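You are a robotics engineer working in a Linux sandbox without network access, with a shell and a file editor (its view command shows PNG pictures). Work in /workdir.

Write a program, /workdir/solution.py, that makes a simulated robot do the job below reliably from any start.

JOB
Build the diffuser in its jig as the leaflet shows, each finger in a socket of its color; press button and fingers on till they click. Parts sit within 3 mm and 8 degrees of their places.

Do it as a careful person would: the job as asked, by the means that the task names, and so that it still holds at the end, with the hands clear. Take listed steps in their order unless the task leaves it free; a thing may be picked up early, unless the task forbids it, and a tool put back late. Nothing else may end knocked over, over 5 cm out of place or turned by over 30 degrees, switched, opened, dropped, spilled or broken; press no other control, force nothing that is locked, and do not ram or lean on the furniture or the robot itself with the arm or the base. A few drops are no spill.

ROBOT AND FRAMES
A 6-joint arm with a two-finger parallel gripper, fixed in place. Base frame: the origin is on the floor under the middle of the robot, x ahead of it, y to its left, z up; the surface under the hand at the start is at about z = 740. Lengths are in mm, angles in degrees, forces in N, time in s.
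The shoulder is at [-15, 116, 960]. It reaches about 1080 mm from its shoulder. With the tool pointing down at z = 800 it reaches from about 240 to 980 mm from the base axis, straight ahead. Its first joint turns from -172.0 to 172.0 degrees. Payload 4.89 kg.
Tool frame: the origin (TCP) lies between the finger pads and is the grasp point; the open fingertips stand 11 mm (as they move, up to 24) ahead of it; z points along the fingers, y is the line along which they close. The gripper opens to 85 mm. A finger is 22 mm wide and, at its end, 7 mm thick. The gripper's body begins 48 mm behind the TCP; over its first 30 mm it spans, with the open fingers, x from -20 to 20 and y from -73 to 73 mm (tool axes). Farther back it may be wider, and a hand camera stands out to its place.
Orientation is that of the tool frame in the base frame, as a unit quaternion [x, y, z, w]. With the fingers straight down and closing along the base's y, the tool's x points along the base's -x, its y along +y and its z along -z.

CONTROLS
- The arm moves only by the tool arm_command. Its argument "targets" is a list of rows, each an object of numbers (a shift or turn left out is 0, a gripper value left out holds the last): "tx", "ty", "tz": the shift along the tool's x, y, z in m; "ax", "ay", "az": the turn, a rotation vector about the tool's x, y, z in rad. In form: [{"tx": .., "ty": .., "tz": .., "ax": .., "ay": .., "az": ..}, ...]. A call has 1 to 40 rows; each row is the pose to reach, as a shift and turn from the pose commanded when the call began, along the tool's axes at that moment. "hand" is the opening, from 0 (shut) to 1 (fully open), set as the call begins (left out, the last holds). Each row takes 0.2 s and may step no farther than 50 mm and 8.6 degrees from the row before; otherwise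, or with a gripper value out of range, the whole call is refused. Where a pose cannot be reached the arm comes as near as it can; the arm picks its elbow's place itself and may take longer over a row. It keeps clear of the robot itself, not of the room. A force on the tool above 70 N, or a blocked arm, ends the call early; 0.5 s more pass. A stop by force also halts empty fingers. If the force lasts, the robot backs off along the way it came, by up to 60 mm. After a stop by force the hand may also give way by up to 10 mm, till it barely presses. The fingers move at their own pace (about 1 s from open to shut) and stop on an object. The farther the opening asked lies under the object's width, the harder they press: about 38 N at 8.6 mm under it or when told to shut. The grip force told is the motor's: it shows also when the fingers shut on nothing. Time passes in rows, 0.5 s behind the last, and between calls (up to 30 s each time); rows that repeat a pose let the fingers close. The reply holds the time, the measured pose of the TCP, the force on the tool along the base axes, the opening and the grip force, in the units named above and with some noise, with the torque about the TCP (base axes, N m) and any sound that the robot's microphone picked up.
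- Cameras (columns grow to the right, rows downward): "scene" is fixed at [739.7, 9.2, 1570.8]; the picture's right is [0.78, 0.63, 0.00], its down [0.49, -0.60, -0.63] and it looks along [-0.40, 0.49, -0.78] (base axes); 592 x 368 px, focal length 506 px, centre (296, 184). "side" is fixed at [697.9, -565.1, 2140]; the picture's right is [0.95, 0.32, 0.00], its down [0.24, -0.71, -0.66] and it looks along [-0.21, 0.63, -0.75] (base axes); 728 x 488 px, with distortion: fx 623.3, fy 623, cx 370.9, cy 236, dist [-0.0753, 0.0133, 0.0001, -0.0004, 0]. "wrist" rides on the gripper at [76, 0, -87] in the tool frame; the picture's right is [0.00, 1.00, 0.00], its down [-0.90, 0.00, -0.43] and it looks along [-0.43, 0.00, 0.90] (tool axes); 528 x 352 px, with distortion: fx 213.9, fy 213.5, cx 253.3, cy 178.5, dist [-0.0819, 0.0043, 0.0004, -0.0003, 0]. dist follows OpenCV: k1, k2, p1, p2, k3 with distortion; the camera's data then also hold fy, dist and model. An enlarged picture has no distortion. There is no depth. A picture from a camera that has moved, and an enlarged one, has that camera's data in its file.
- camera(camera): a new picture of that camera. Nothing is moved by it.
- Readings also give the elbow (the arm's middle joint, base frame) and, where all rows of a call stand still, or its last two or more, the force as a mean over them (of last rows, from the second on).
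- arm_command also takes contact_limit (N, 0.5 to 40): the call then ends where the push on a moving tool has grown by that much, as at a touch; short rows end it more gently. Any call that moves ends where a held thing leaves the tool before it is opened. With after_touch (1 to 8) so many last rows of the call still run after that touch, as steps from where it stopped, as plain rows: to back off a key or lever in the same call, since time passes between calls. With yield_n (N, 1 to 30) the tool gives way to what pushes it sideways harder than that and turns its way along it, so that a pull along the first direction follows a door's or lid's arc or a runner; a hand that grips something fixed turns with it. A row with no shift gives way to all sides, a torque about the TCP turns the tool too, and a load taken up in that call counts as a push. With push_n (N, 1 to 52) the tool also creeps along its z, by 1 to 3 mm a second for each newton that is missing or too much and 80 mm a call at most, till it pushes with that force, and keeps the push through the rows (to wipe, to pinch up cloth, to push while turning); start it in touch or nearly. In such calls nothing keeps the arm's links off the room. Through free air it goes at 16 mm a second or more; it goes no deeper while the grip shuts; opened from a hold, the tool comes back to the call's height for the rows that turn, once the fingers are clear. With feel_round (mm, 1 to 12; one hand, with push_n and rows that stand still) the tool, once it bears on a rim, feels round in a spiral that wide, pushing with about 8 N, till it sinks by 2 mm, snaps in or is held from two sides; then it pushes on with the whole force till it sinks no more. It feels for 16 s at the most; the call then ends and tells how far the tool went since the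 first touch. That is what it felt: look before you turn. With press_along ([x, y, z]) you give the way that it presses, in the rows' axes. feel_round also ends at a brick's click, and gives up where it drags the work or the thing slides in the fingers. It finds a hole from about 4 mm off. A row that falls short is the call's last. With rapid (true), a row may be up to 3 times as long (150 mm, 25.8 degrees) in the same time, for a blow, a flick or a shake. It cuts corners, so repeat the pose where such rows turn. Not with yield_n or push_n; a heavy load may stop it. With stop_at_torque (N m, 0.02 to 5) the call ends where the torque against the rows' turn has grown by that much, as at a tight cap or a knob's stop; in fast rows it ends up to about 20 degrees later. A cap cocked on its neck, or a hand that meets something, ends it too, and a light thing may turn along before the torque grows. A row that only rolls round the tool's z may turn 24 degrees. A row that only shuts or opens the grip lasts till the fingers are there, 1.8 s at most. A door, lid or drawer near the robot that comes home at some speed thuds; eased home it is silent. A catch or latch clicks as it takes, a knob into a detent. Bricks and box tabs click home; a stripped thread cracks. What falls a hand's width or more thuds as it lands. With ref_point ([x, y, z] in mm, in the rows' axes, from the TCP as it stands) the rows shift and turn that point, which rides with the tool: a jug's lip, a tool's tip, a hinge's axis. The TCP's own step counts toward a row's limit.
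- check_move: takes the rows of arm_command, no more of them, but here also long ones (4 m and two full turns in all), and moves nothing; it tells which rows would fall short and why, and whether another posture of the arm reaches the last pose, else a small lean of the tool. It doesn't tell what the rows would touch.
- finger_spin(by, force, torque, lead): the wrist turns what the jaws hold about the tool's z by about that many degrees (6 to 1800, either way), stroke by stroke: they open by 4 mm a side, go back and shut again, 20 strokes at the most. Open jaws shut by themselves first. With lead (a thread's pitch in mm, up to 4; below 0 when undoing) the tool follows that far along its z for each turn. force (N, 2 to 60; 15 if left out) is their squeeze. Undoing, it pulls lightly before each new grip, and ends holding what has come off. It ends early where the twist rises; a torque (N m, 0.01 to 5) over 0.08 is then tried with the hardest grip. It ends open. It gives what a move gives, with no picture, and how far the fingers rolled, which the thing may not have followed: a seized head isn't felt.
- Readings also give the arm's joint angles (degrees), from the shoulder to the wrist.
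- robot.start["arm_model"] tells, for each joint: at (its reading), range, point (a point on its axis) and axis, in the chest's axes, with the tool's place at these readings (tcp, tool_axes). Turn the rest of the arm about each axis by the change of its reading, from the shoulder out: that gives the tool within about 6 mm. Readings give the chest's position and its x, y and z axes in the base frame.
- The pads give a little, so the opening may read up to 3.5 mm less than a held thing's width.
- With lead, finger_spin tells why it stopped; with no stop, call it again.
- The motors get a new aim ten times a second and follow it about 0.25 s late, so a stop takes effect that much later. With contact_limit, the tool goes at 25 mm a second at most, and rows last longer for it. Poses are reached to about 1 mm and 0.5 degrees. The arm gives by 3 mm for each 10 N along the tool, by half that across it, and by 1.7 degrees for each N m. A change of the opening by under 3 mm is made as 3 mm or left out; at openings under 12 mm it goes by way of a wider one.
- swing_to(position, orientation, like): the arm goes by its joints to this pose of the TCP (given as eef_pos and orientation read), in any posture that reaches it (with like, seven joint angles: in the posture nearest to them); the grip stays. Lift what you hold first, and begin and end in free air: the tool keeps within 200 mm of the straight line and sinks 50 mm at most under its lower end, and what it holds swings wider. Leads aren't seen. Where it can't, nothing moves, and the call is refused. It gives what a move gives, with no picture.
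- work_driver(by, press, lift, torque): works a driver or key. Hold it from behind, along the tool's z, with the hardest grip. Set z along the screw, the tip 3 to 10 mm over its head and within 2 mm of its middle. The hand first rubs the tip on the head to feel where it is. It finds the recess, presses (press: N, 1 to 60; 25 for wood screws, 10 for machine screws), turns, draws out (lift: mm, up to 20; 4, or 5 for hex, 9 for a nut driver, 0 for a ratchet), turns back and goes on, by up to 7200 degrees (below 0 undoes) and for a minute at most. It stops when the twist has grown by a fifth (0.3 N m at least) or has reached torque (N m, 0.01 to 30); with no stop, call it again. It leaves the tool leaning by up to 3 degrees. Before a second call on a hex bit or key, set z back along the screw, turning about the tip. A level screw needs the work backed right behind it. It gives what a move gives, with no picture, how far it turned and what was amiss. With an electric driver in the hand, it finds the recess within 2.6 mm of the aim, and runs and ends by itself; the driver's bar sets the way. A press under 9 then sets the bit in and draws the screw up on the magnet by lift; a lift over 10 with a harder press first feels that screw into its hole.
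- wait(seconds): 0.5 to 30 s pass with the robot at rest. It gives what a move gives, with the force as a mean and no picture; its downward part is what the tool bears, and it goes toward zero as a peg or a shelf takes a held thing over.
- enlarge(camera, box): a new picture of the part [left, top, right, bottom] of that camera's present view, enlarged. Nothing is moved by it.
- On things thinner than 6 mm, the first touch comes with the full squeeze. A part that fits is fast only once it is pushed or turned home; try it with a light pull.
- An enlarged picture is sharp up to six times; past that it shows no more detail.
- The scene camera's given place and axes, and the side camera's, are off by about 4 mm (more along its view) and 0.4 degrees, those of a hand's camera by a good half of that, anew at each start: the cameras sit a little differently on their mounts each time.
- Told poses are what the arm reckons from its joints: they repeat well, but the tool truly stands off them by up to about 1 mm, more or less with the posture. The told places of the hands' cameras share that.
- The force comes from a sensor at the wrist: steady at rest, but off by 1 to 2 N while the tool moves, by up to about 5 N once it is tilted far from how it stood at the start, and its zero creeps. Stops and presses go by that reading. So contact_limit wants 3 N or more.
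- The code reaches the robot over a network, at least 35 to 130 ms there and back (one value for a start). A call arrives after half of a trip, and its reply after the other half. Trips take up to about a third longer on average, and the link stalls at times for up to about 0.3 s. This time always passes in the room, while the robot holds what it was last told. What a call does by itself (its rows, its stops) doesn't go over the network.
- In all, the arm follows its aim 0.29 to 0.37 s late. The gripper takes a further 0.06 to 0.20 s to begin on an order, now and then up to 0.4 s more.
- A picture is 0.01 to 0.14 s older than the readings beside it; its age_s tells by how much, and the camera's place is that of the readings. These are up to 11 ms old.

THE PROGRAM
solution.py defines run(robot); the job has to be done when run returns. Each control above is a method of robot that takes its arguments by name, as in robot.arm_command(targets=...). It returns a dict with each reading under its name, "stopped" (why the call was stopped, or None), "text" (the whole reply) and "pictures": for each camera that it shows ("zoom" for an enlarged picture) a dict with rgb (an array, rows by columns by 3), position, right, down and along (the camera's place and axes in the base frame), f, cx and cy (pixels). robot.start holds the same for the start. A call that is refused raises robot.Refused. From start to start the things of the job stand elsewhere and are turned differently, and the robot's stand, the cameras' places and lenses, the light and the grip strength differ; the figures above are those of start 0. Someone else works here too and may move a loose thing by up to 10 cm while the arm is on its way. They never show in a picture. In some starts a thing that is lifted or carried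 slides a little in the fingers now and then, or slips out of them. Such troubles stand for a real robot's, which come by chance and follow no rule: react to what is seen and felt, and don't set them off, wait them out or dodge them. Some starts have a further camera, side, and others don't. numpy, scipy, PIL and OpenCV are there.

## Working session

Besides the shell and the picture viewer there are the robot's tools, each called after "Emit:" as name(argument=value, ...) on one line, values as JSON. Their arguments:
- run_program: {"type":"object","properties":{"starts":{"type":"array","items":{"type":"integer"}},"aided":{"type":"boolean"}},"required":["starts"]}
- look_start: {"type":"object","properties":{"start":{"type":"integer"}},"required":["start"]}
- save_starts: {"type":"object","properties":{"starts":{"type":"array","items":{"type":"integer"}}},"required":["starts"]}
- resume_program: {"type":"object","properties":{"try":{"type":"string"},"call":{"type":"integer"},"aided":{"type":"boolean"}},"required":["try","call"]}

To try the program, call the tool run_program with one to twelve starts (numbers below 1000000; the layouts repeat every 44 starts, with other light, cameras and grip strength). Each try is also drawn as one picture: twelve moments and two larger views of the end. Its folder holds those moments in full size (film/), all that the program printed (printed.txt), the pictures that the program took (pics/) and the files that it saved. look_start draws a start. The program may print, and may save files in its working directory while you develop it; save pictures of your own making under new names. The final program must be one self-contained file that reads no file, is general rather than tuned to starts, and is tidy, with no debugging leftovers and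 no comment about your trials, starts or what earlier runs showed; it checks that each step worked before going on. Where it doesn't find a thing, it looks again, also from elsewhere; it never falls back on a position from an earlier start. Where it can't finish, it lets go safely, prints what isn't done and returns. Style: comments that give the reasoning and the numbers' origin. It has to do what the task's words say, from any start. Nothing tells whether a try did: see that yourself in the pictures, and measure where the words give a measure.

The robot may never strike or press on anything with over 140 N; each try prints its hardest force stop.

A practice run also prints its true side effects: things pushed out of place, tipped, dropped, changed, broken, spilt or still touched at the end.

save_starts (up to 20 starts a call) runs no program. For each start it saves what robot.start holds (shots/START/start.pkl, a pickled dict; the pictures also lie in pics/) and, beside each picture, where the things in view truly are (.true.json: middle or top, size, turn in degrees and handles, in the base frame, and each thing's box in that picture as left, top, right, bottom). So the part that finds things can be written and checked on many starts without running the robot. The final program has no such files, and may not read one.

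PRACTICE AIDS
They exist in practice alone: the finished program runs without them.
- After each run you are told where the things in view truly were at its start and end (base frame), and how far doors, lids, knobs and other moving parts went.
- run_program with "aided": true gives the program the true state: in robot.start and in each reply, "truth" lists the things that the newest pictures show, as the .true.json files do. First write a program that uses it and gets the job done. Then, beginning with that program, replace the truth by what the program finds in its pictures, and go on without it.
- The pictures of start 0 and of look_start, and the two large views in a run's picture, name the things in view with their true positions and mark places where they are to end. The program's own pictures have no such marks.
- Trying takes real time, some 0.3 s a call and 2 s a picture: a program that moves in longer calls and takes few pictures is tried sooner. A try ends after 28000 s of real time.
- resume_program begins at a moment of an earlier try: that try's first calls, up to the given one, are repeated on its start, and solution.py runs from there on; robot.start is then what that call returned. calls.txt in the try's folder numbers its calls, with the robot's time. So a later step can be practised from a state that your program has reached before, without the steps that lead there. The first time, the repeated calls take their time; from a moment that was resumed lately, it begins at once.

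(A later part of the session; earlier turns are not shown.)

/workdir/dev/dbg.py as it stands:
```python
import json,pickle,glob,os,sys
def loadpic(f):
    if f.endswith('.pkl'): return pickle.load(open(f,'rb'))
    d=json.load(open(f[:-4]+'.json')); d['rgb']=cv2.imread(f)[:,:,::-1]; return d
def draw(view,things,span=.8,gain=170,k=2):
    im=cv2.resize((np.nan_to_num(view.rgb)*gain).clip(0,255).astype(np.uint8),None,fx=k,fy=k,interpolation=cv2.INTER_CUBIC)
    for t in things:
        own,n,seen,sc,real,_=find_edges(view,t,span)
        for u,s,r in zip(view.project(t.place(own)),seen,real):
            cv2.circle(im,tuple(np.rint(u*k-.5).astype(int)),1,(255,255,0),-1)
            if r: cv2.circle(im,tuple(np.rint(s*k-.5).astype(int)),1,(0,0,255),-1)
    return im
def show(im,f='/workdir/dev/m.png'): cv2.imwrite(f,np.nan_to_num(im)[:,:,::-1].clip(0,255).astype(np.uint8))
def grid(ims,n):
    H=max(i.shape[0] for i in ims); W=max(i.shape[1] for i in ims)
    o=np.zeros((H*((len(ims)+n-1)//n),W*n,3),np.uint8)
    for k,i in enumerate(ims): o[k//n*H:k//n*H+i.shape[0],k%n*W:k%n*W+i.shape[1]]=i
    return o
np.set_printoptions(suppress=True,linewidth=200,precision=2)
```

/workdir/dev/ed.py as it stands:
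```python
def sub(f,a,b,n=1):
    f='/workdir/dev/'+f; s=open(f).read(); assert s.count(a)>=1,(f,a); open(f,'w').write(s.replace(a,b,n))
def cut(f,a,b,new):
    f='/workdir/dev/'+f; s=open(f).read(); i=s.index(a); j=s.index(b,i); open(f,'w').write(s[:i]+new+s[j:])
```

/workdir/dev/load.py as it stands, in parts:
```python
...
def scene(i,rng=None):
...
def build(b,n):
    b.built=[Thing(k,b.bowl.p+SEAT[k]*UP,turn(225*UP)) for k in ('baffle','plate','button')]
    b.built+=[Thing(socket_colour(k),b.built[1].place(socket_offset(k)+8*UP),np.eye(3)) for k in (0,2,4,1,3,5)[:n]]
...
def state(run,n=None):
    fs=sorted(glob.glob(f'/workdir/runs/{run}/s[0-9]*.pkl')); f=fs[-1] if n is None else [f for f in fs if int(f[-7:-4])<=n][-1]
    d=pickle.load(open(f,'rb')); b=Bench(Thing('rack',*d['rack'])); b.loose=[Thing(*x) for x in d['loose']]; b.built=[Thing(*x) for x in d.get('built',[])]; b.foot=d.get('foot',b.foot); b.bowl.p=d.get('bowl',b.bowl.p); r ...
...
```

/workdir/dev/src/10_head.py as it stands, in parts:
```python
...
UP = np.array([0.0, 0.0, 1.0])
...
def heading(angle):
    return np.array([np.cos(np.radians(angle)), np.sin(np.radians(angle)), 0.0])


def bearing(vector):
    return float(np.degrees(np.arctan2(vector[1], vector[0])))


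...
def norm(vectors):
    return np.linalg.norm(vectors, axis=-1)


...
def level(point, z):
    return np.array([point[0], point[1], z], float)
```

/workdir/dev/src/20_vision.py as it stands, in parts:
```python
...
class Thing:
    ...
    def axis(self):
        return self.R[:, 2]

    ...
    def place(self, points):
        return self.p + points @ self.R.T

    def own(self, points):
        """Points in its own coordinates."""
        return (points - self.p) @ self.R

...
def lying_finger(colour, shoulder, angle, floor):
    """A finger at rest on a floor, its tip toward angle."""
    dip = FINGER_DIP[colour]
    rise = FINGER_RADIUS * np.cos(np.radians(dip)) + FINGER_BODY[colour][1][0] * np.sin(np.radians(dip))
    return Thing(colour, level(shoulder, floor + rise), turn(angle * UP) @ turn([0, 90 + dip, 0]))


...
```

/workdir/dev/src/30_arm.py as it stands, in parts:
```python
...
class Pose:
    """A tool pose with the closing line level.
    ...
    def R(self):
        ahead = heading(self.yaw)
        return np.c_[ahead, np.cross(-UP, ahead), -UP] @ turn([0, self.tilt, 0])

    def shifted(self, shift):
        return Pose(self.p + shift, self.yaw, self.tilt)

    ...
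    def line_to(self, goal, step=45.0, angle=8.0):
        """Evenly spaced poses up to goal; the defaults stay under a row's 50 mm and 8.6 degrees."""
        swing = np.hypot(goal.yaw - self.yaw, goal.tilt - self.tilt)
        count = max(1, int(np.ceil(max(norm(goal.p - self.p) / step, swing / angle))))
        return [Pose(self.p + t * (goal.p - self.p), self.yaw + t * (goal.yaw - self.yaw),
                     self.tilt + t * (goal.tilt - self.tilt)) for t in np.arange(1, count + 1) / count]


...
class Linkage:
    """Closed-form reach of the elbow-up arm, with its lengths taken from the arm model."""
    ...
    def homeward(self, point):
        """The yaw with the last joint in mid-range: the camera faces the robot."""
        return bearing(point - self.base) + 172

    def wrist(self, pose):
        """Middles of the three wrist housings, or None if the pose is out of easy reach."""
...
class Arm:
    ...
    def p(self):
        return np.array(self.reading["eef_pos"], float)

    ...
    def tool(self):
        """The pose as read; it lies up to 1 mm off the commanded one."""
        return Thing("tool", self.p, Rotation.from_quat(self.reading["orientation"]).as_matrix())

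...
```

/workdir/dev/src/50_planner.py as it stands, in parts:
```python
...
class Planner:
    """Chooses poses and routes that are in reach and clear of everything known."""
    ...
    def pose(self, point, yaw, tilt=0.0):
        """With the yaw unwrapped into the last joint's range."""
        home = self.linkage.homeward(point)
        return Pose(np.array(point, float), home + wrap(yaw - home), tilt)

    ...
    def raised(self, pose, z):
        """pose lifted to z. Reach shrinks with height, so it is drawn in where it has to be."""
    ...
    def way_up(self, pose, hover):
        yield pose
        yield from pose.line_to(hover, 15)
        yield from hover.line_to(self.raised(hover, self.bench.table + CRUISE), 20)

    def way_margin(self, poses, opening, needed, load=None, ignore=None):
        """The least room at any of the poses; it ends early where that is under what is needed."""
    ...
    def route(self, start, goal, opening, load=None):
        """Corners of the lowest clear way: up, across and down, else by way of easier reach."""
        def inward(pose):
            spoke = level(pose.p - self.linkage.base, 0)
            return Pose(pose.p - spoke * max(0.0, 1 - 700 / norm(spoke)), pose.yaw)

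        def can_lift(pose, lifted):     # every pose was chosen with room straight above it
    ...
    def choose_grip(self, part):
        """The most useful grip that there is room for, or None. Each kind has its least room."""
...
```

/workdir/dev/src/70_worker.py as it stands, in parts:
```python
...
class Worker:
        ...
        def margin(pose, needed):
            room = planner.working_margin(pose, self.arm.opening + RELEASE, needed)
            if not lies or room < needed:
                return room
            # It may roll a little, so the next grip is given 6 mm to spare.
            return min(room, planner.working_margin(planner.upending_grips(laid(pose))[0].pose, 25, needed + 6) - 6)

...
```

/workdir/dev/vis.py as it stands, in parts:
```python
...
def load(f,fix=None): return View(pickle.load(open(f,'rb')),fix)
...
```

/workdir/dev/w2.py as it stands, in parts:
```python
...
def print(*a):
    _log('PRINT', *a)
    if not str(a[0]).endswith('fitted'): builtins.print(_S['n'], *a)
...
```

```bash
cd /workdir/dev; cat src/25_spotting.py src/60_eyes.py; cat load.py; cat wrap.py; cat drop.py; cat lg
```

```text
# ------------------------------------------------- spotting things from afar

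def spot_rack(view, table, robot_at):
    """The rack, a 2 x 3 grid of holes in a board paler than its mat, or None."""
    middle = view.p + view.R[:, 2] * (table + RACK_TOP - view.p[2]) / view.R[2, 2]
    step = max(0.8, 0.7 * view.depth(middle) / view.focal[0])
    rgb, points = view.from_above(middle, 400 * step, step)
    spots = np.reshape([patch.mean(0) for patch in blobs(dark_spots(rgb, points, 24, 0.75), points, 35, 260)], (-1, 3))
    board = np.array([(x, y, RACK_TOP) for x in (-33, 0, 33) for y in (-60, -25, 25, 60)])
    around = np.array([(x, y, 0) for x in (-56, 0, 56) for y in (-82, -25, 25, 82) if x or abs(y) > 80])
    best, best_score = None, 0.0
    for a, b in zip(*np.nonzero(abs(norm(spots[:, None] - spots) - 50) < 4)):
        R = turn((bearing(spots[b] - spots[a]) - 90) * UP)
        if R[:, 1] @ (spots[a] - robot_at) < 0:     # its y axis is the one that leads away from the robot
            continue
        for hole in RACK_HOLES[:4]:
            rack = Thing("rack", spots[a] - R @ hole, R)
            gaps = norm(rack.place(RACK_HOLES)[:, None] - spots)
            hits = gaps.min(1) < 5
            if hits.sum() < 4:                      # fingers may stand in a hole or two
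                continue
            pale, dim = (np.nan_to_num(view.sample(view.project(rack.place(grid))[None])[0, :, 1])
                         for grid in (board, around))
            contrast = np.percentile(pale, 20) / (np.median(dim) + 1e-3)
            score = hits.sum() + min(contrast, 2)
            if contrast > 1.25 and score > best_score:
                seen, own = spots[gaps.argmin(1)][hits], RACK_HOLES[hits]
                twist = np.sum(((seen - seen.mean(0)) @ [1, 1j, 0]) * np.conj((own - own.mean(0)) @ [1, 1j, 0]))
                R_fit = turn(np.degrees(np.angle(twist)) * UP)
                best, best_score = Thing("rack", seen.mean(0) - R_fit @ own.mean(0), R_fit), score
    return best


def spot_plates(rgb, points, floor):
    """Plates, by their ring of pink and teal sockets 40 mm apart."""
    rings = {colour: np.reshape([patch.mean(0) for patch in blobs(purity(rgb, colour) > 0.1, points, 70, 340)], (-1, 3))
             for colour in FINGERS}
    found = []
    for pink in rings["pink"]:
        for teal in rings["teal"][abs(norm(rings["teal"] - pink) - SOCKET_CIRCLE) < 4]:
            for side in (120, -120):
                angle = bearing(teal - pink) + side
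                plate = Thing("plate", level(pink - SOCKET_CIRCLE * heading(angle), floor), turn(angle * UP))
                hits = sum(norm((rings[socket_colour(k)] - plate.place(socket_offset(k)))[:, :2]).min() < 6
                           for k in range(6))
                if hits >= 4 and all(norm(other.p - plate.p) > 30 for other in found):
                    found.append(plate)
    return found


@lru_cache(maxsize=None)
def finger_stencil(colour, angle):
    """A lying finger from above at 1 px a mm, shoulder in the middle: positive on it, negative round it."""
    shape = np.zeros((81, 81), np.uint8)
    finger = lying_finger(colour, np.zeros(3), angle, 0.0)
    for points, _ in MODELS[colour]:
        corners = np.rint((finger.place(points)[:, :2] + 40) * 16).astype(np.int32)
        cv2.fillConvexPoly(shape, cv2.convexHull(corners), 1, shift=4)
    border = cv2.dilate(shape, disc(3)) - shape
    return ((shape - 0.6 * border) / shape.sum()).astype(np.float32)


def spot_fingers(rgb, points, colour, floor, least=0.55):
    """Lying fingers in a top view at 1 px a mm. A patch may hold several that touch."""
    labels, _ = ndimage.label(purity(rgb, colour) > 0.12)
    found = []
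    for number, window in enumerate(ndimage.find_objects(labels), 1):
        window = tuple(slice(max(side.start - 5, 0), side.stop + 5) for side in window)
        mask, places = (labels[window] == number).astype(np.float32), points[window]
        while 150 < mask.sum() < 1900:      # from half a short finger to three long ones
            scores = [cv2.filter2D(mask, -1, finger_stencil(colour, angle), borderType=cv2.BORDER_CONSTANT)
                      for angle in range(0, 360, 10)]
            k, row, column = np.unravel_index(np.argmax(scores), np.shape(scores))
            if scores[k][row, column] < least:
                break
            found.append(lying_finger(colour, places[row, column], 10 * k, floor))
            mask[distance_to(found[-1], places) < 2] = 0
    return found


def spot_strays(rgb, points, floor, smallest):
    """Patches of a finger's colour of any shape; each is taken for a finger on its peg for now."""
    return [Thing(colour, level(patch.mean(0), floor + PEG), np.eye(3)) for colour in FINGERS
            for patch in blobs(ndimage.binary_opening(purity(rgb, colour) > 0.12, disc(2)), points, smallest, 1200)]


def socket_filled(view, socket):
    """An empty socket has a dark mouth in its coloured ring; a finger covers it."""
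    mouth, ring = (np.nanmedian(tone(view.sample(view.project(socket.place(lathe([(0, radius)])))[None]), socket.kind))
                   for radius in (1.0, SOCKET_RING - 1))
    return bool(mouth > 0.4 * ring)


def spot_standing_fingers(view, holes):
    """Fingers that stand in these holes: their colour shows all along the axis."""
    found = []
    for hole in holes:
        for colour in FINGERS:
            pixels = view.project(hole + np.linspace(0, FINGER_TOP[colour], 8)[:, None] * UP)
            if np.mean(purity(view.sample(pixels[None]), colour) > 0.12) > 0.8:
                found.append(Thing(colour, hole, np.eye(3)))
    return found


def round_blobs(mask, points, smallest, largest):
    return [patch.mean(0) for patch in blobs(mask, points, smallest, largest)
            if norm(patch - patch.mean(0)).max() < 1.6 * np.sqrt(len(patch) / np.pi)]


def spot_buttons(rgb, points, floor):
    """The button is darker than the bench. Its gloss can be as bright as the mat, but is grey."""
    smooth = cv2.GaussianBlur(np.nan_to_num(rgb), (0, 0), 1.0)
    green = smooth[..., 1] / (smooth.mean(-1) + 0.01) - 1      # about 0.09 on the mat
    mat = cv2.morphologyEx(green, cv2.MORPH_CLOSE, disc(20))
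    grey = (mat > 0.05) & (green < 0.4 * mat) & (smooth[..., 1] < 0.8) & np.isfinite(rgb[..., 1])
    mask = ndimage.binary_opening(ndimage.binary_fill_holes(dark_spots(rgb, points, 40, 0.6) | grey), disc(7))
    mask = ndimage.binary_propagation(ndimage.binary_erosion(mask & (abs(green) < 0.05), disc(4)), mask=mask)
    return [Thing("button", level(middle, floor), np.eye(3)) for middle in round_blobs(mask, points, 280, 800)]


def spot_baffles(rgb, points, floor):
    """The baffle shows best by its dark bore (64 mm2) in a pale hub."""
    colourless = np.maximum(purity(rgb, "pink"), purity(rgb, "teal")) < 0.12
    mask = dark_spots(rgb, points, 13, 0.5) & ndimage.binary_erosion(colourless, disc(4))
    return [Thing("baffle", level(middle, floor), np.eye(3)) for middle in round_blobs(mask, points, 30, 100)]


def box_distance(excess):
    """Signed distance from a box, given by how much points exceed it along each axis."""
    return norm(np.maximum(excess, 0)) + np.minimum(excess.max(-1), 0)


def distance_to(thing, points):
    own = thing.own(points)
    r, z = norm(own[..., :2]), own[..., 2]
    return np.min([box_distance(np.stack([np.maximum(r - outer, inner - r) if inner else r - outer,
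                                          np.maximum(bottom - z, z - top)], -1))
                   for bottom, top, inner, outer in SOLIDS[thing.kind]], axis=0)


def solid_points(thing):
    return thing.place(lathe([(z, outer) for bottom, top, _, outer in SOLIDS[thing.kind] for z in (bottom, top)])[::3])


# ---------------------------------------------------------- the hand's camera

CREAM = np.array([1.12, 1.08, 1.0])     # the rack's colour against the bench's white


class Eyes:
    """Takes pictures with the hand's camera, corrected for its mount and colour cast."""

    def __init__(self, robot, arm):
        self.robot, self.arm = robot, arm
        self.mount, self.white = np.zeros(6), np.full(3, 170.0)
        self.lens = View(robot.start["pictures"]["wrist"])      # kept in tool coordinates
        self.lens.p, self.lens.R = CAMERA_AT, arm.tool.R.T @ self.lens.R
        self.offsets = []

    def view(self, reply):
        """The told camera place can stand 2 mm off the told tool, the same way in any pose.

        Turning the hand would double that error, so it is taken out; the mean is free of noise.
        """
        self.arm.reading = {**self.arm.reading, **reply}
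        picture, = reply["pictures"].values()
        self.offsets.append(picture["position"] - self.arm.tool.place(CAMERA_AT))
        return View({**picture, "position": picture["position"] - np.mean(self.offsets, 0)}, self.mount, self.white)

    def whole(self):
        return self.view(self.robot.camera(camera="wrist"))

    def zoom(self, points, lowest_row=np.inf):
        """An enlargement round the points; past six times it would show no more."""
        pixels = self.lens.project(self.arm.tool.own(points))
        pixels = np.clip(pixels, 0, np.minimum(self.lens.size, (np.inf, lowest_row)))
        low, high = pixels.min(0), pixels.max(0)
        half = self.lens.size / 2 * np.clip(((high - low + 8) / self.lens.size).max(), 1 / 6, 1)
        middle = np.clip((low + high) / 2, half, self.lens.size - half)
        box = np.rint(np.r_[middle - half, middle + half]).astype(int).tolist()
        return self.view(self.robot.enlarge(camera="wrist", box=box))

    def patch(self, centre, radius):
        """A picture of the bench round a point."""
        return self.zoom(centre + lathe([(0, radius)]), self.lens.centre[1] + TIP_LINE * self.lens.focal[1])

    def close_up(self, thing, rim=5.0):
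        """A picture of a thing, with the hand's own fingers blanked out."""
        view = self.zoom(swollen(solid_points(thing), rim))
        gap, tip = self.arm.width / 2 - 0.8, tip_lead(self.arm.width) + 0.8
        for low, high in (((-12, gap, tip - 40), (12, gap + 17, tip)), ((-20, gap + 2, -60), (20, gap + 34, tip - 40))):
            for side in (1, -1):
                view.blank(self.arm.tool.place(box_points(low, high, 99) * [1, side, 1]))
        return view

    def balance(self, view, rack):
        board = view.from_above(rack.p + RACK_TOP * UP, 30, 2.0)[0]
        self.white = self.white * np.nanmedian(board, axis=(0, 1)) / CREAM

    @staticmethod
    def sight_holes(view, rack):
        """The numbers of the rack's open holes in a picture, and their pixels."""
        rgb, points = view.from_above(rack.p + RACK_TOP * UP, 80, 0.5)
        spots = [patch.mean(0) for patch in blobs(dark_spots(rgb, points, 20, 0.75), points, 55, 130)]
        holes, sighted = rack.place(RACK_HOLES), {}
        for spot in spots:
            number = int(norm(holes - spot).argmin())
            hole = track([view], Thing("hole", spot, np.eye(3)), STANDING, (1.5, 0.8, 0.6))
            if norm(holes[number] - spot) < 15 and hole.match > 0.8:
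                sighted[number] = view.project(hole.p)
        return sighted

    def calibrate(self, sightings, rack):
        """Solves for the mount and the rack's pose so that all pictures agree on the holes."""
        def errors(values):
            holes = rack.moved(np.r_[values[6:9], 0, 0, values[9]]).place(RACK_HOLES)
            misses = []
            for view, sighted in sightings:
                view.remount(values[:6])
                misses += [(view.project(holes[k]) - pixel) * view.depth(holes[k]) / view.focal
                           for k, pixel in sighted.items()]
            # Holes are found to 0.2 mm; the task gives the mount as off by about 2.5 mm and 0.25 degrees.
            return np.r_[np.ravel(misses) / 0.2, values / [2.5, 2.5, 4, 0.25, 0.25, 0.25, 30, 30, 10, 10]]

        fit = least_squares(errors, np.r_[self.mount, np.zeros(4)], loss="soft_l1", f_scale=2.0)
        self.mount = fit.x[:6]
        return rack.moved(np.r_[fit.x[6:9], 0, 0, fit.x[9]]), 0.2 * np.sqrt(np.mean(fit.fun[:-10] ** 2))
import glob
for _f in sorted(glob.glob('/workdir/dev/src/*.py'))+['/workdir/dev/dbg.py']: exec(compile(open(_f).read(),_f,'exec'))
import time
def truth_of(i):
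    th={}
    for f in glob.glob(f'/workdir/shots/{i}/pics/*.true.json'):
        for t in json.load(open(f))['things']: th[(t['name'],tuple(t['centre']))]=t
    return list(th.values())
KIND={v:k for k,v in NAMES.items()}; KIND['center button']='button'
def true_thing(t):
    k=KIND[t['name']]; c=np.array(t['centre'],float)
    if k in FINGERS:
        mid=(FINGER_TOP[k]-8)/2
        if t['tilt']<30: return Thing(k,c-mid*UP,np.eye(3))
        a=t['yaw']+TIPOFF; return lying_finger(k,c-mid*heading(a),a,740.)
    return Thing(k,level(c,740),turn((t['yaw']+30)*UP))
TIPOFF=0
def bowl_of(th):
    for n,o in (('diffuser bowl',[0,0,0]),('lamp lens',[277,-97,0]),('red gift box lid flap',[6,333,0])):
        for t in th:
            if t['name']==n: return level(np.array(t['centre'])+o,740)
def scene(i,rng=None):
    s=pickle.load(open(f'/workdir/shots/{i}/start.pkl','rb')); th=truth_of(i); B=bowl_of(th)
    if B is None: B=level({4:(526,626),8:(526,555),9:(456,696),13:(562,590),16:(491,590)}[i],740)
    R=turn(-45*UP); b=Bench(Thing('rack',B-R@JIG_FROM_RACK,R))
    for t in th:
        if t['name'] in KIND:
            t=dict(t)
            if rng is not None: t['yaw']=rng.uniform(0,360)
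            b.loose.append(true_thing(t))
    return s,b,Planner(Linkage(s),b)
def build(b,n):
    b.built=[Thing(k,b.bowl.p+SEAT[k]*UP,turn(225*UP)) for k in ('baffle','plate','button')]
    b.built+=[Thing(socket_colour(k),b.built[1].place(socket_offset(k)+8*UP),np.eye(3)) for k in (0,2,4,1,3,5)[:n]]
def pic(run,n):
    d=pickle.load(open(glob.glob(f'/workdir/runs/{run:03d}_start*/p{n:03d}.pkl')[0] if isinstance(run,int) else f'/workdir/runs/{run}/p{n:03d}.pkl','rb')); d['rgb']=cv2.imdecode(d['rgb'],1)
    v=View(d,d['mount'],d['white']); v.tool=Thing('tool',*d['tool']); v.width=d['width']; v.truth=d['truth']; return v
def state(run,n=None):
    fs=sorted(glob.glob(f'/workdir/runs/{run}/s[0-9]*.pkl')); f=fs[-1] if n is None else [f for f in fs if int(f[-7:-4])<=n][-1]
    d=pickle.load(open(f,'rb')); b=Bench(Thing('rack',*d['rack'])); b.loose=[Thing(*x) for x in d['loose']]; b.built=[Thing(*x) for x in d.get('built',[])]; b.foot=d.get('foot',b.foot); b.bowl.p=d.get('bowl',b.bowl.p); return b
def ortho(v,b,us,vs,h=0,step=1.):
    u,w=np.meshgrid(np.arange(*us,step),np.arange(vs[1],vs[0],-step)); P=b.station.place(np.stack([u,w,0*u+h],-1))
    return (np.nan_to_num(v.sample(v.project(P)))*200).clip(0,255).astype(np.uint8)
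def raw(v,g=200): return (np.nan_to_num(v.rgb)*g).clip(0,255).astype(np.uint8)


# ---- development logging only
import pickle, builtins, traceback
np.set_printoptions(suppress=True, precision=2, linewidth=250)
_LOG = open('log.txt', 'w'); _S = {'n': 0, 'truth': [], 'job': None, 'pic': None}
def _log(*a):
    j = _S['job']; builtins.print(f"[{_S['n']:3d} {j.arm.reading['time'] if j else 0:6.1f}]", *a, file=_LOG, flush=True)
def print(*a):
    _log('PRINT', *a)
    if not str(a[0]).endswith('fitted'): builtins.print(_S['n'], *a)
class _Robot:
    def __init__(s, r): s.r = r; s.start = r.start; s.Refused = r.Refused
    def __getattr__(s, name):
        def call(**kw):
            r = getattr(s.r, name)(**kw); _S['n'] += 1
            if r.get('pictures'):
                _S['truth'] = r.get('truth', []); pic = list(r['pictures'].values())[0]; j = _S['job']
                pickle.dump(dict(pic, position=pic['position'] - np.mean(j.eyes.offsets + [pic['position'] - j.arm.tool.place(CAMERA_AT)], 0), rgb=cv2.imencode('.png', np.asarray(pic['rgb']))[1], tool=(j.arm.tool.p, j.arm.tool.R), width=j.arm.width, held=j.held and (j.held.kind, j.held.p, j.held.R), mount=j.eyes.mount, white=j.eyes.white, truth=_S['truth']), open(f"p{_S['n']:03d}.pkl", 'wb'))
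            if name == 'arm_command':
                extra = [l[:110] for l in r['text'].splitlines() if l.split(':')[0] not in ('time', 'eef_pos', 'orientation', 'contact_force', 'mean force', 'moment', 'gripper_width', 'finger_force', 'joint angles', 'elbow', 'chest position', 'chest axes') and not l.startswith('joints allow')]
                extra = [e for e in extra if not e.startswith('stops so far')]
                if extra or len(kw) > 1 or _S.get('all'): _log('    .', {k: round(v, 2) for k, v in kw.items() if k != 'targets'}, r['eef_pos'], 'F', r['contact_force'], 'w', r['gripper_width'], r['finger_force'], [e.split(':')[0] if 'changed by' in e else e for e in extra])
            return r
        return call
def _fmt(x):
    if isinstance(x, Thing): return f"<{x.kind} {x.p} ax{x.axis} x{bearing(x.R[:,0]):.0f} m{x.match:.2f}>"
    if isinstance(x, Pose): return f"P({x.p} {x.yaw:.0f} {x.tilt:.1f})"
    if isinstance(x, Grip): return f"G({_fmt(x.pose)} open {x.opening:.0f} {'shift' if x.shifting else ''} way {(x.hover.p - x.pose.p).round()})"
    return '' if callable(x) or isinstance(x, View) else str(x)
_NAME = dict(NAMES, button='center button')
def _truth(t):
    mid = t.place(UP * {'pink': 13.8, 'teal': 8.35, 'baffle': 12.5, 'plate': 11, 'button': 8.7, 'bowl': 56}[t.kind])
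    c = [x for x in _S['truth'] if x['name'] == _NAME.get(t.kind, 'diffuser bowl')]
    if not c: return ''
    x = min(c, key=lambda x: norm(mid - x['centre'])); return f"true-own {(x['centre'] - mid).round(1)} tilt {x['tilt']} yaw {x['yaw']}"
def _wrap(cls, name, after=None):
    f = getattr(cls, name)
    def g(self, *a, **k):
        if not after: _log(name, *map(_fmt, a))
        r = f(self, *a, **k)
        if after: after(self, r, *a)
        return r
    setattr(cls, name, g)
for _n in ('pick', 'set_aside', 'survey', 'let_go', 'search', 'study'): _wrap(Worker, _n)
for _n in ('fit_on_post', 'fit_finger', 'stand_in_rack', 'plug_in', 'press_home', 'true_up', 'touch_down'): _wrap(Job, _n)
_track = track
def track(views, guess, freedom, *a, **k):
    t = _track(views, guess, freedom, *a, **k)
    if guess.kind != 'hole': _log('  track', _fmt(t), 'd', guess.own(t.p).round(1), 'dax', (t.axis @ guess.R)[:2], _truth(t))
    return t
def _state(self, r, *a):
    b = self.bench; _log('  loose', [(p.kind, *b.station.own(p.middle)[:2].round().astype(int).tolist()) for p in b.loose])
    pickle.dump(dict(args=a, rack=(b.rack.p, b.rack.R), bowl=b.bowl.p, foot=b.foot, loose=[(p.kind, p.p, p.R) for p in b.loose], built=[(p.kind, p.p, p.R) for p in b.built]), open(f"s{_S['n']:03d}.pkl", 'wb'))
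_wrap(Worker, 'scan', _state)
_wrap(Bench, 'update_jig', lambda s, r, v: _state(_S['job'], r))
_wrap(Bench, 'find_leaflet', lambda s, r, v: _log('foot', s.foot))
_wrap(Eyes, 'calibrate', lambda s, r, *a: _log('calib', s.mount, _fmt(r[0]), r[1], s.white))
_wrap(Arm, 'centre_on', lambda s, r, p: _log('    centred', (s.p - p)[:2]))
_sf = socket_filled
def socket_filled(view, home):
    r = _sf(view, home); m = [float(np.nanmedian(tone(view.sample(view.project(home.place(lathe([(0, radius)])))[None]), home.kind))) for radius in (1.0, SOCKET_RING - 1)]
    _S.setdefault('sf', []).append(round(m[0] / m[1], 2))
    if r or m[0] / m[1] > .25: _log('  mouth/ring', round(m[0] / m[1], 2), r, _truth(home))
    return r
_pick = Worker.pick
def _pick2(self, part):
    g = self.planner.choose_grip(part); _log('  grip', _fmt(g)); return _pick(self, part)
Worker.pick = _pick2
_press = Job.press
def _press2(self):
    _S['all'] = 1
    try: _press(self)
    finally: _S['all'] = 0
Job.press = _press2
_init = Job.__init__
def _init2(self, robot):
    _init(self, robot); _S['job'] = self
Job.__init__ = _init2
_run = run
def run(robot):
    try: _run(_Robot(robot))
    except Exception: builtins.print(traceback.format_exc()[-1200:])
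    _log('ratios', sorted(_S.get('sf', [])))

# ---- development only: deliberate drops at random moments of a carry
import random as _random
_travel = Worker.travel
_D = {'rng': None, 'n': 0}
def _travel2(self, goal):
    if _D['rng'] is None: _D['rng'] = _random.Random(int(np.asarray(self.robot.start['pictures']['wrist']['rgb']).sum()))
    rng = _D['rng']
    if self.held and goal is not None and self.held.kind in DROP_KINDS and _D['n'] < DROP_MAX and rng.random() < DROP_P:
        corners = self.planner.route(self.arm.pose, goal, self.arm.opening, self.held)
        poses, last = [], self.arm.pose
        for corner in corners:
            if norm(corner.p - last.p) + abs(corner.yaw - last.yaw) + abs(corner.tilt - last.tilt) > 0.5:
                poses += last.line_to(corner, 35) + [corner] * 2; last = corner
        if len(poses) > 3:
            k = rng.randrange(1, len(poses)); _D['n'] += 1
            self.arm.send(poses[:k] + [poses[k - 1]]); self.check_grip()
            w = self.arm.opening; lost = self.held.carried_by(self.arm.tool)
            builtins.print(_S['n'], 'DROP', lost.kind, self.bench.station.own(lost.p).round(), 'tilt', round(angle_between(lost.axis, UP)))
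            _log('DROP', lost.kind, self.bench.station.own(lost.p).round())
            self.arm.set_hand(w + 6); self.arm.set_hand(0); self.arm.opening = w; self.check_grip()
    return _travel(self, goal)
Worker.travel = _travel2
#!/bin/sh
awk -F'[][]' -v a=$2 -v b=$3 '{split($2,x," "); if (x[1]>=a && x[1]<=b) print}' /workdir/runs/$1/log.txt | grep -v centred | sed 's/  */ /g' | cut -c1-${4:-190}
```

```bash
cd /workdir/dev; grep -n "no clear way" /workdir/runs/019_start90/log.txt | head; n=$(grep "no clear way" /workdir/runs/019_start90/log.txt | head -1 | sed 's/^\[ *\([0-9]*\).*/\1/'); echo $n; ./lg 019_start90 $((n-8)) $((n+30)) 220
```

```text
357:[301  486.1] PRINT trying again: no clear way there
512:[441  720.8] PRINT trying again: no clear way there
520:[445  724.3] PRINT trying again: no clear way there
527:[448  725.7] PRINT trying again: no clear way there
301
[293 473.5] . {'hand': 0.0} [495.1, 491.6, 804.0] F [-0.5, 0.4, -0.3] w 0.0 31.3 []
[294 474.9] . {'hand': 0.16} [495.1, 491.6, 804.0] F [-0.8, 0.0, 0.0] w 14.0 0.1 []
[295 477.4] PRINT trying again: the short finger slipped out of the hand
[295 477.4] fit_finger teal
[295 477.4] search teal
[295 477.4] survey [493.09 489.83 738.52]
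[297 479.6] loose [('teal', -51, 130), ('teal', 164, -177), ('teal', -19, -130)]
[299 484.4] loose [('teal', 164, -177), ('teal', -19, -130), ('teal', -51, 129)]
[300 484.4] track <teal [505.74 818.37 745.52] ax[ 0.76 0.64 -0. ] x-133 m1.00> d [-0. -0.1 0.7] dax [0. 0.] true-own [-0.1 0.3 1.5] tilt 90 yaw 40.0
[300 484.4] track <teal [518.69 829.16 745.52] ax[-0.77 -0.64 -0. ] x42 m0.46> d [-0. 0.2 -0.9] dax [ 0. -0.01] true-own [-0.2 0.1 1.5] tilt 90 yaw 40.0
[300 484.4] grip G(P([510.51 822.39 764.62] 400 6.0) open 24 shift way [ 0. 0. 27.])
[300 484.4] pick <teal [505.74 818.37 745.52] ax[ 0.76 0.64 -0. ] x-133 m1.00>
[301 484.4] . {'hand': np.float64(0.28)} [540.1, 764.1, 889.8] F [-0.2, -0.1, 0.2] w 24.1 0.0 []
[301 486.1] PRINT trying again: no clear way there
[301 486.1] fit_finger teal
[303 490.8] loose [('teal', -19, -130), ('teal', -50, 129), ('teal', 164, -177)]
[304 490.8] track <teal [440.51 450.09 745.52] ax[0.8 0.59 0. ] x38 m1.00> d [-0. 0.5 -0.8] dax [-0. -0.06] true-own [-0.2 -0. 1.5] tilt 90 yaw -54.0
[304 490.8] track <teal [454.11 460.06 745.52] ax[-0.81 -0.59 -0. ] x41 m0.43> d [-0. 0.6 0.7] dax [ 0. -0.07] true-own [-0.4 -0.1 1.5] tilt 90 yaw -54.0
[304 490.8] grip G(P([447.23 455.05 763.61] 216 0.0) open 24 shift way [ 0. 0. 27.])
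[304 490.8] pick <teal [440.51 450.09 745.52] ax[0.8 0.59 0. ] x38 m1.00>
[306 495.9] track <teal [440.89 450.53 745.54] ax[0.8 0.59 0. ] x37 m1.00> d [-0. 0.1 0.6] dax [-0. 0.] true-own [-0.6 -0.5 1.5] tilt 90 yaw -54.0
[307 495.9] . {'contact_limit': 5.0} [446.8, 454.7, 763.3] F [0.3, 0.0, 0.6] w 24.1 0.0 []
[311 501.4] . {'hand': 0.0} [446.6, 455.6, 763.4] F [0.3, -0.1, 0.2] w 13.7 38.9 []
[312 504.4] set_aside
[314 514.0] . {'contact_limit': 4.0} [307.4, 547.4, 763.2] F [-0.2, -0.5, 0.3] w 13.7 38.9 ['stopped in row 10']
[314 516.6] let_go 45
[315 516.6] . {'hand': 0.24} [307.4, 547.4, 763.2] F [0.1, -0.2, -0.3] w 21.2 0.1 []
[318 521.6] loose [('teal', -50, 129), ('teal', 1, -210), ('teal', -19, -130)]
[319 521.6] track <teal [307.62 555.45 745.52] ax[ 0.12 -0.99 -0. ] x99 m0.98> d [0. 0.4 0.2] dax [ 0. -0.06] true-own [-0.6 -0.2 1.5] tilt 90 yaw -173.0
[319 521.6] track <teal [310.05 538.79 745.52] ax[-0.18 0.98 -0. ] x-77 m0.50> d [ 0. 0.1 -0.3] dax [0. 0.] true-own [-0.6 -0. 1.5] tilt 90 yaw -173.0
[319 521.6] grip G(P([310.09 534.48 765.04] 277 -40.0) open 25 way [ 0. 0. 27.])
[319 521.6] pick <teal [307.62 555.45 745.52] ax[ 0.12 -0.99 -0. ] x99 m0.98>
[320 521.6] . {'hand': 0.29} [311.9, 508.4, 898.6] F [-0.5, 0.0, -0.7] w 25.2 0.0 []
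[322 530.5] track <teal [307.26 556.68 745.55] ax[ 0.11 -0.99 -0. ] x97 m1.00> d [-0. -0.2 -1.3] dax [ 0. -0.] true-own [-0.2 -1.4 1.5] tilt 90 yaw -173.0
[323 530.5] . {'contact_limit': 5.0} [309.6, 534.2, 765.0] F [0.0, 1.4, 0.8] w 25.2 0.1 []
[326 535.0] . {'hand': 0.0} [310.5, 534.3, 764.6] F [-0.4, 1.4, 0.6] w 13.7 38.7 []
[327 538.0] stand_in_rack
[328 539.4] DROP teal [ -6. -206. 41.]
[329 539.4] . {'hand': 0.23} [309.4, 534.0, 798.2] F [0.2, 1.4, -1.1] w 19.6 0.0 []
[330 540.8] . {'hand': 0.0} [309.4, 534.0, 798.2] F [0.1, 1.2, -1.0] w 0.0 31.5 []
[331 542.1] . {'hand': 0.16} [309.4, 534.0, 798.2] F [0.3, 1.8, -0.8] w 14.0 0.0 []
```

```bash
cd /workdir/dev; cat > t20.py <<'E'
exec(open('load.py').read())
s=pickle.load(open('/workdir/shots/2/start.pkl','rb')); b=state('019_start90',300); P=Planner(Linkage(s),b)
f=min(b.loose,key=lambda p:norm(p.p-[505.74,818.37,745.52])); f.p,f.R=lying_finger('teal',np.array([505.74,818.37,0]),40,b.table).p,lying_finger('teal',np.array([505.74,818.37,0]),40,b.table).R
g=P.choose_grip(f); print(g.pose.p,g.pose.yaw,g.pose.tilt,g.opening,b.foot, P.linkage.base)
for h in np.arange(60,331,30):
    l=P.raised(g.hover,b.table+h); print(h,(l.p-g.hover.p).round(),P.margin(l,g.opening),P.way_margin(g.hover.line_to(l,15),g.opening,-99))
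E
python3 t20.py; ./lg 019_start90 436 460 200
```

```text
[510.52 822.38 764.62] 400.0 6 24.0 (np.float64(0.06000000000000033), np.float64(184.0)) [ 60.   0. 960.]
60 [0. 0. 7.] 27.01141065353822 27.01141065353822
90 [ 0.  0. 37.] 45.70066262907315 32.096496480734245
120 [-3. -5. 67.] 52.57904716557112 33.089511277279925
150 [ -6. -11.  97.] 60.793105169601255 33.529029641430505
180 [ -9. -16. 127.] 79.08281039565175 33.77664769818937
210 [-12. -21. 157.] 94.91086225162094 33.93547206675538
240 [-17. -32. 187.] 111.69970768080991 34.0587509725454
270 [-20. -37. 217.] 136.16661241675558 34.139047359833114
300 [-26. -47. 247.] 161.28985543641238 34.12544975447069
330 [-29. -53. 277.] -inf -inf
[437 714.0] track <bowl [455.66 696.67 738.53] ax[-0. -0. 1.] x-45 m0.97> d [-0.2 -0.1 0. ] dax [-0. -0.] true-own [0.3 0.3 1.5] tilt 0 yaw -44.0
[437 714.0] track <plate [456.07 696.52 817.67] ax[-0. 0. 1.] x-136 m1.00> d [-0. -0. 0.1] dax [-0. -0.] true-own [-0.1 -0.5 1.3] tilt 0 yaw -46.0
[437 714.0] loose [('teal', -50, 129)]
[437 714.0] mouth/ring 1.03 True true-own [-0.6 -0.5 2.1] tilt 0 yaw 83.0
[437 714.0] PRINT short finger fitted
[437 714.0] fit_finger teal
[439 718.7] loose [('teal', -51, 129)]
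[440 718.7] track <teal [505.47 818.48 745.52] ax[ 0.76 0.64 -0. ] x-141 m0.99> d [-0. -0.4 0.1] dax [0. 0.] true-own [0.1 0.1 1.5] tilt 90 yaw 40.0
[440 718.7] track <teal [518.22 829.5 745.52] ax[-0.75 -0.67 -0. ] x55 m0.47> d [-0. 0.2 -0.2] dax [0. 0.03] true-own [0. 0.1 1.5] tilt 90 yaw 40.0
[440 718.7] grip G(P([510.24 822.5 764.62] 400 6.0) open 24 shift way [ 0. 0. 27.])
[440 718.7] pick <teal [505.47 818.48 745.52] ax[ 0.76 0.64 -0. ] x-141 m0.99>
[441 718.7] . {'hand': np.float64(0.28)} [543.6, 765.6, 889.7] F [-0.4, 0.3, -0.5] w 23.7 0.0 []
[441 720.8] PRINT trying again: no clear way there
[441 720.8] fit_finger teal
[443 722.2] loose [('teal', -51, 130)]
[444 722.2] track <teal [505.46 818.45 745.52] ax[ 0.77 0.64 -0. ] x-141 m1.00> d [-0. -0.1 -0.6] dax [0. 0.] true-own [0.2 0.2 1.5] tilt 90 yaw 40.0
[444 722.2] track <teal [518.62 828.91 745.52] ax[-0.8 -0.6 -0. ] x44 m0.51> d [-0. 0.5 0.5] dax [ 0. -0.06] true-own [0.1 0.1 1.5] tilt 90 yaw 40.0
[444 722.2] grip G(P([514.82 826.33 764.62] 400 6.0) open 21 shift way [ 0. 0. 27.])
[444 722.2] pick <teal [505.46 818.45 745.52] ax[ 0.77 0.64 -0. ] x-141 m1.00>
[445 722.2] . {'hand': np.float64(0.25)} [543.6, 765.5, 889.7] F [0.1, 0.0, -0.9] w 20.4 0.1 []
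[445 724.3] PRINT trying again: no clear way there
[445 724.3] fit_finger teal
[447 725.7] loose [('teal', -51, 130)]
[448 725.7] track <teal [505.48 818.56 745.52] ax[ 0.77 0.64 -0. ] x-142 m1.00> d [-0. 0. -0.5] dax [0. 0.] true-own [0.1 0.1 1.5] tilt 90 yaw 40.0
[448 725.7] track <teal [518.62 829.06 745.52] ax[-0.8 -0.6 -0. ] x46 m0.49> d [0. 0.4 0.3] dax [ 0. -0.05] true-own [ 0.1 -0. 1.5] tilt 90 yaw 40.0
[448 725.7] grip G(P([505.66 818.71 764.62] 400 6.0) open 21 shift way [ 0. 0. 27.])
[448 725.7] pick <teal [505.48 818.56 745.52] ax[ 0.77 0.64 -0. ] x-142 m1.00>
[448 725.7] PRINT trying again: no clear way there
[448 725.7] fit_finger teal
[450 728.0] loose [('teal', -51, 130)]
[451 728.0] track <teal [505.46 818.47 745.52] ax[ 0.77 0.64 -0. ] x-141 m1.00> d [-0. -0.1 -0.6] dax [0. 0.] true-own [0.1 0.2 1.5] tilt 90 yaw 40.0
[451 728.0] track <teal [518.57 828.99 745.52] ax[-0.79 -0.61 -0. ] x41 m0.46> d [-0. 0.5 0.5] dax [ 0. -0.04] true-own [0.1 0.1 1.5] tilt 90 yaw 40.0
[451 728.0] grip G(P([509.9 823.05 764.62] 202 -6.0) open 31 shift way [ 0. 0. 27.])
[451 728.0] pick <teal [505.46 818.47 745.52] ax[ 0.77 0.64 -0. ] x-141 m1.00>
[452 728.0] . {'hand': np.float64(0.36)} [543.6, 765.6, 889.7] F [0.2, 0.1, -0.5] w 30.4 0.0 []
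[454 738.3] track <teal [505.4 818.55 745.53] ax[0.76 0.65 0. ] x40 m1.00> d [-0. 0.1 0. ] dax [-0. 0.] true-own [0.2 0.1 1.5] tilt 90 yaw 40.0
[455 738.3] . {'contact_limit': 5.0} [509.1, 822.2, 764.2] F [0.3, 0.1, 0.2] w 30.4 0.1 []
[458 742.7] . {'hand': 0.0} [509.7, 823.5, 764.4] F [-0.2, 0.1, -0.5] w 14.0 38.9 []
[459 745.7] set_aside
```

```bash
cd /workdir/dev; cat >> t20.py <<'E'
v=pic('019_start90',300); R=v.tool.R; yaw=bearing(R[:,1])+90; tilt=np.degrees(np.arctan2(R[:,2]@heading(yaw),-R[2,2])); start=P.pose(v.tool.p,yaw,tilt); print(start.p,start.yaw,start.tilt)
goal=g.hover; opening=24
def inward(pose):
    spoke = level(pose.p - P.linkage.base, 0)
    return Pose(pose.p - spoke * max(0.0, 1 - 700 / norm(spoke)), pose.yaw)
for detour in (0,1):
  for height in b.table + np.arange(60, 331, 30):
    first, last = P.raised(start, height), P.raised(goal, height)
    corners = [first] + [inward(first), inward(last)] * detour + [last]
    print(detour,height-b.table,[round(P.way_margin(a.line_to(c,20,6),24,-1e9),1) for a,c in zip([first]+corners,corners)], [('x' if P.linkage.wrist(q) is None else '.') for q in corners[-2].line_to(last,20,6)] if detour else '')
E
python3 t20.py | tail -21
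```

```text
[540.1 764.1 889.7] 115.32968924919874 10.05475095327318
0 60.0 [np.float64(45.7), -inf] 
0 90.0 [np.float64(45.7), -inf] 
0 120.0 [np.float64(45.7), -inf] 
0 150.0 [np.float64(45.7), -inf] 
0 180.0 [np.float64(70.2), -inf] 
0 210.0 [np.float64(90.7), -inf] 
0 240.0 [np.float64(115.0), -inf] 
0 270.0 [np.float64(135.9), -inf] 
0 300.0 [np.float64(160.7), -inf] 
0 330.0 [np.float64(187.7), -inf] 
1 60.0 [np.float64(45.7), np.float64(7.2), -inf, -inf] ['x', 'x', '.', '.', '.', '.', '.', '.', '.', '.', '.', '.']
1 90.0 [np.float64(45.7), np.float64(7.2), -inf, -inf] ['x', 'x', '.', '.', '.', '.', '.', '.', '.', '.', '.', '.']
1 120.0 [np.float64(45.7), np.float64(7.2), -inf, -inf] ['x', 'x', '.', '.', '.', '.', '.', '.', '.', '.', '.', '.']
1 150.0 [np.float64(45.7), np.float64(7.2), -inf, -inf] ['x', 'x', '.', '.', '.', '.', '.', '.', '.', '.', '.', '.']
1 180.0 [np.float64(70.2), np.float64(36.1), -inf, -inf] ['x', 'x', '.', '.', '.', '.', '.', '.', '.', '.', '.']
1 210.0 [np.float64(90.7), np.float64(66.1), -inf, -inf] ['x', 'x', '.', '.', '.', '.', '.', '.', '.', '.', '.']
1 240.0 [np.float64(115.0), np.float64(96.1), -inf, -inf] ['x', 'x', '.', '.', '.', '.', '.', '.', '.', '.', '.']
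1 270.0 [np.float64(135.9), np.float64(126.0), -inf, -inf] ['x', 'x', '.', '.', '.', '.', '.', '.', '.', '.']
1 300.0 [np.float64(160.7), np.float64(155.9), -inf, -inf] ['x', 'x', '.', '.', '.', '.', '.', '.', '.', '.']
1 330.0 [np.float64(187.7), np.float64(185.9), -inf, -inf] ['x', 'x', '.', '.', '.', '.', '.', '.', 'x']
```

```bash
cd /workdir/dev; python3 - <<'E'
exec(open('/workdir/dev/ed.py').read())
sub('src/50_planner.py','''            spoke = level(pose.p - self.linkage.base, 0)
            return Pose(pose.p - spoke * max(0.0, 1 - 700 / norm(spoke)), pose.yaw)
''','''            """Nearer the robot, upright, and well off the last joint's stops."""
            spoke, home = level(pose.p - self.linkage.base, 0), self.linkage.homeward(pose.p)
            return Pose(pose.p - spoke * max(0.0, 1 - 700 / norm(spoke)), np.clip(pose.yaw, home - 140, home + 140))
''')
E
cat > t21.py <<'E'
# routes between random reachable look / hover poses
exec(open('load.py').read())
rng=np.random.default_rng(1); bad=n=0
for i in (0,2,3,8,11,16):
    s,b,P=scene(i); build(b,3)
    poses=[]
    while len(poses)<40:
        p=b.station.place(np.array([rng.uniform(-220,300),rng.uniform(-280,160),rng.uniform(50,200)]))
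        q=P.pose(p,rng.uniform(0,360),rng.choice([0,0,6,-6,13,-22,22,-40,30]))
        if P.way_margin(P.way_up(q,q.shifted(5*UP)),24,0)>2.5 and (norm((p-P.linkage.base)[:2])>780 or rng.random()<.15): poses.append(q)
    for a,c in zip(poses,poses[1:]):
        n+=1
        if P.route(a,c,24) is None:
            bad+=1; print(i,b.station.own(a.p).round(),round(a.yaw),a.tilt,'->',b.station.own(c.p).round(),round(c.yaw),c.tilt, P.linkage.homeward(c.p).__round__())
print(bad,n)
E
time python3 t21.py
```

```text
0 234
real	0m37.037s
user	0m36.856s
sys	0m0.065s
```

```bash
cd /workdir/dev; ./lg 019_start61 232 245 200; cat > t22.py <<'E'
exec(open('load.py').read())
s=pickle.load(open('/workdir/shots/17/start.pkl','rb')); b=state('019_start61',240); P=Planner(Linkage(s),b)
for p in b.loose: print(p.kind,b.station.own(p.p).round(1),(p.axis@b.station.R).round(2))
E
python3 t22.py
```

```text
[232 377.7] . {'hand': 0.16} [364.3, 505.6, 889.8] F [0.9, 0.3, 0.0] w 14.1 0.0 []
[233 380.4] PRINT trying again: the long finger slipped out of the hand
[233 380.4] fit_finger pink
[233 380.4] search pink
[233 380.4] survey [372.69 516.9 739.72]
[235 382.4] loose [('teal', -16, 110), ('pink', 14, -61), ('teal', 166, -149), ('teal', 264, -16)]
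[237 390.3] loose [('teal', -16, 110), ('teal', 166, -149), ('teal', 264, -16), ('pink', 13, -61)]
[238 390.3] track <pink [431.25 583.97 747.73] ax[-0.67 -0.74 -0.09] x50 m0.90> d [-0. 0.6 0.1] dax [-0. -0.04] true-own [-0. -0.8 0.5] tilt 95 yaw 143.0
[238 390.3] track <pink [413.25 562.7 747.77] ax[ 0.64 0.76 -0.09] x-130 m0.50> d [-0. -0.4 -0.4] dax [-0. 0.] true-own [-0.1 -0.2 0.4] tilt 95 yaw 143.0
[238 390.3] grip None
[238 390.3] pick <pink [431.25 583.97 747.73] ax[-0.67 -0.74 -0.09] x50 m0.90>
[238 390.3] PRINT trying again: there is no room to take the long finger
[238 390.3] fit_finger pink
[240 406.9] loose [('teal', -16, 110), ('teal', 166, -149), ('teal', 264, -16), ('pink', 13, -62)]
[241 406.9] track <pink [431.07 583.95 747.8 ] ax[-0.67 -0.74 -0.09] x50 m0.92> d [ 0. 0.7 -0.8] dax [-0. -0.03] true-own [ 0.1 -0.7 0.4] tilt 95 yaw 143.0
[241 406.9] track <pink [413.16 563.44 747.64] ax[ 0.63 0.77 -0.09] x-130 m0.51> d [-0. -0.1 1.1] dax [-0. 0.01] true-own [ 0.1 -1. 0.6] tilt 95 yaw 143.0
[241 406.9] grip None
[241 406.9] pick <pink [431.07 583.95 747.8 ] ax[-0.67 -0.74 -0.09] x50 m0.92>
[241 406.9] PRINT trying again: there is no room to take the long finger
[241 406.9] fit_finger pink
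[243 423.4] loose [('teal', -16, 110), ('teal', 166, -149), ('teal', 264, -16), ('pink', 13, -60)]
[244 423.4] track <pink [431.1 584.02 747.7 ] ax[-0.67 -0.74 -0.09] x50 m0.94> d [-0. 0.6 0.4] dax [-0. -0.04] true-own [ 0.1 -0.8 0.5] tilt 95 yaw 143.0
[244 423.4] track <pink [413.68 564.24 747.67] ax[ 0.63 0.77 -0.09] x-130 m0.54> d [-0. 0. 0.7] dax [-0. 0.01] true-own [-0.4 -1.8 0.5] tilt 95 yaw 143.0
[244 423.4] grip None
[244 423.4] pick <pink [431.1 584.02 747.7 ] ax[-0.67 -0.74 -0.09] x50 m0.94>
[244 423.4] PRINT trying again: there is no room to take the long finger
[244 423.4] fit_finger pink
teal [-23.6 106.1   7. ] [0.91 0.42 0.  ]
teal [ 171.8 -155.3    7. ] [-0.71  0.71  0.  ]
teal [260.6 -23.6   7. ] [0.42 0.91 0.  ]
pink [ 12.1 -48.    8. ] [ 0.09 -0.99 -0.09]
```

```bash
cd /workdir/dev; cat t7.py; time python3 t7.py jig 40 | tail -25
```

```text
exec(open('/workdir/dev/load.py').read())
import collections
from multiprocessing import Pool
mode=sys.argv[1]
def job(k):
    rng=np.random.default_rng(k)
    i=rng.integers(20); s,b,P=scene(i,rng); b.loose=[]; b.foot=(rng.uniform(-.09,.09),185); build(b,k%6)
    c=FINGERS[k%6//3]; a=rng.uniform(0,360); floor=740.
    if mode=='bench':
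        m=b.station.place(np.array([rng.uniform(-200,260),rng.uniform(-140,135),0]))
        if norm(m-b.bowl.p)<90: return
    elif mode=='jig': m=b.bowl.p+rng.uniform(50,90)*heading(rng.uniform(0,360))
    elif mode=='plate': m=b.bowl.p+rng.uniform(20,52)*heading(rng.uniform(0,360)); floor+=FACE_HOME
    elif mode=='rack': m=b.rack.place(np.array([rng.uniform(-35,35),rng.uniform(-60,60),0])); floor+=RACK_TOP
    f=lying_finger(c,m-MIDDLE[c]*heading(a),a,floor)
    if k%7==0: f=Thing(c,level(m,floor+PEG),np.eye(3))
    if b.room(f.place(lathe(FINGER_BODY[c]+FINGER_PEG[c])[::3]))<-.5: return
    b.loose=[f]; t=time.time(); g=P.choose_grip(f); t=time.time()-t
    return (i,k%6,b.station.own(m)[:2].round(),round(norm((m-b.bowl.p)[:2])),'up' if f.upright else round(wrap(a-bearing(m-b.bowl.p),180)),round(norm((f.p-P.linkage.base)[:2]))),g,t,g and P.grip_margin(f,g,0)
C=collections.Counter(); T=[]
for r in filter(None,Pool(2).map(job,range(int(sys.argv[2])),5)):
    d,g,t,m=r; T.append(t)
    if g is None: print(*d)
    C['none' if g is None else 'direct' if not g.shifting else 'shift' if m>=SCANT else 'tight']+=1
print(mode,dict(C),np.percentile(T,[50,90,99,100]))
12 0 [-40.  36.] 54 -78 844
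jig {'direct': 5, 'tight': 5, 'shift': 17, 'none': 1} [1.09 3.49 7.72 9.01]
real	0m25.306s
user	0m46.071s
sys	0m0.141s
```

```bash
cd /workdir/dev; time python3 t7.py jig 300 | tail -40
```

```text
12 0 [-40.  36.] 54 -78 844
19 4 [16. 52.] 55 -38 694
18 0 [ 34. -44.] 56 -73 644
12 4 [26. 50.] 57 up 834
11 4 [-52.  36.] 63 -80 862
19 3 [ 24. -51.] 56 -70 584
16 0 [-47. -29.] 55 80 698
5 3 [-45.  37.] 58 up 802
8 5 [ 17. -55.] 58 up 668
8 1 [42. 36.] 55 49 745
1 3 [35. 36.] 50 up 758
17 3 [-49. -28.] 56 46 719
10 0 [43. 37.] 57 -69 778
11 4 [55. 23.] 59 -7 823
14 0 [-26.  48.] 54 -55 844
17 4 [-36.  37.] 52 58 785
4 3 [-36.  46.] 58 up 832
15 3 [-46.  25.] 52 80 740
15 0 [-32. -48.] 57 87 683
2 1 [-19.  66.] 69 -20 883
13 1 [41. 33.] 53 69 819
jig {'direct': 37, 'tight': 13, 'shift': 129, 'none': 21} [ 1.1   3.87 13.31 14.88]
real	2m58.621s
user	5m52.153s
sys	0m0.350s
```

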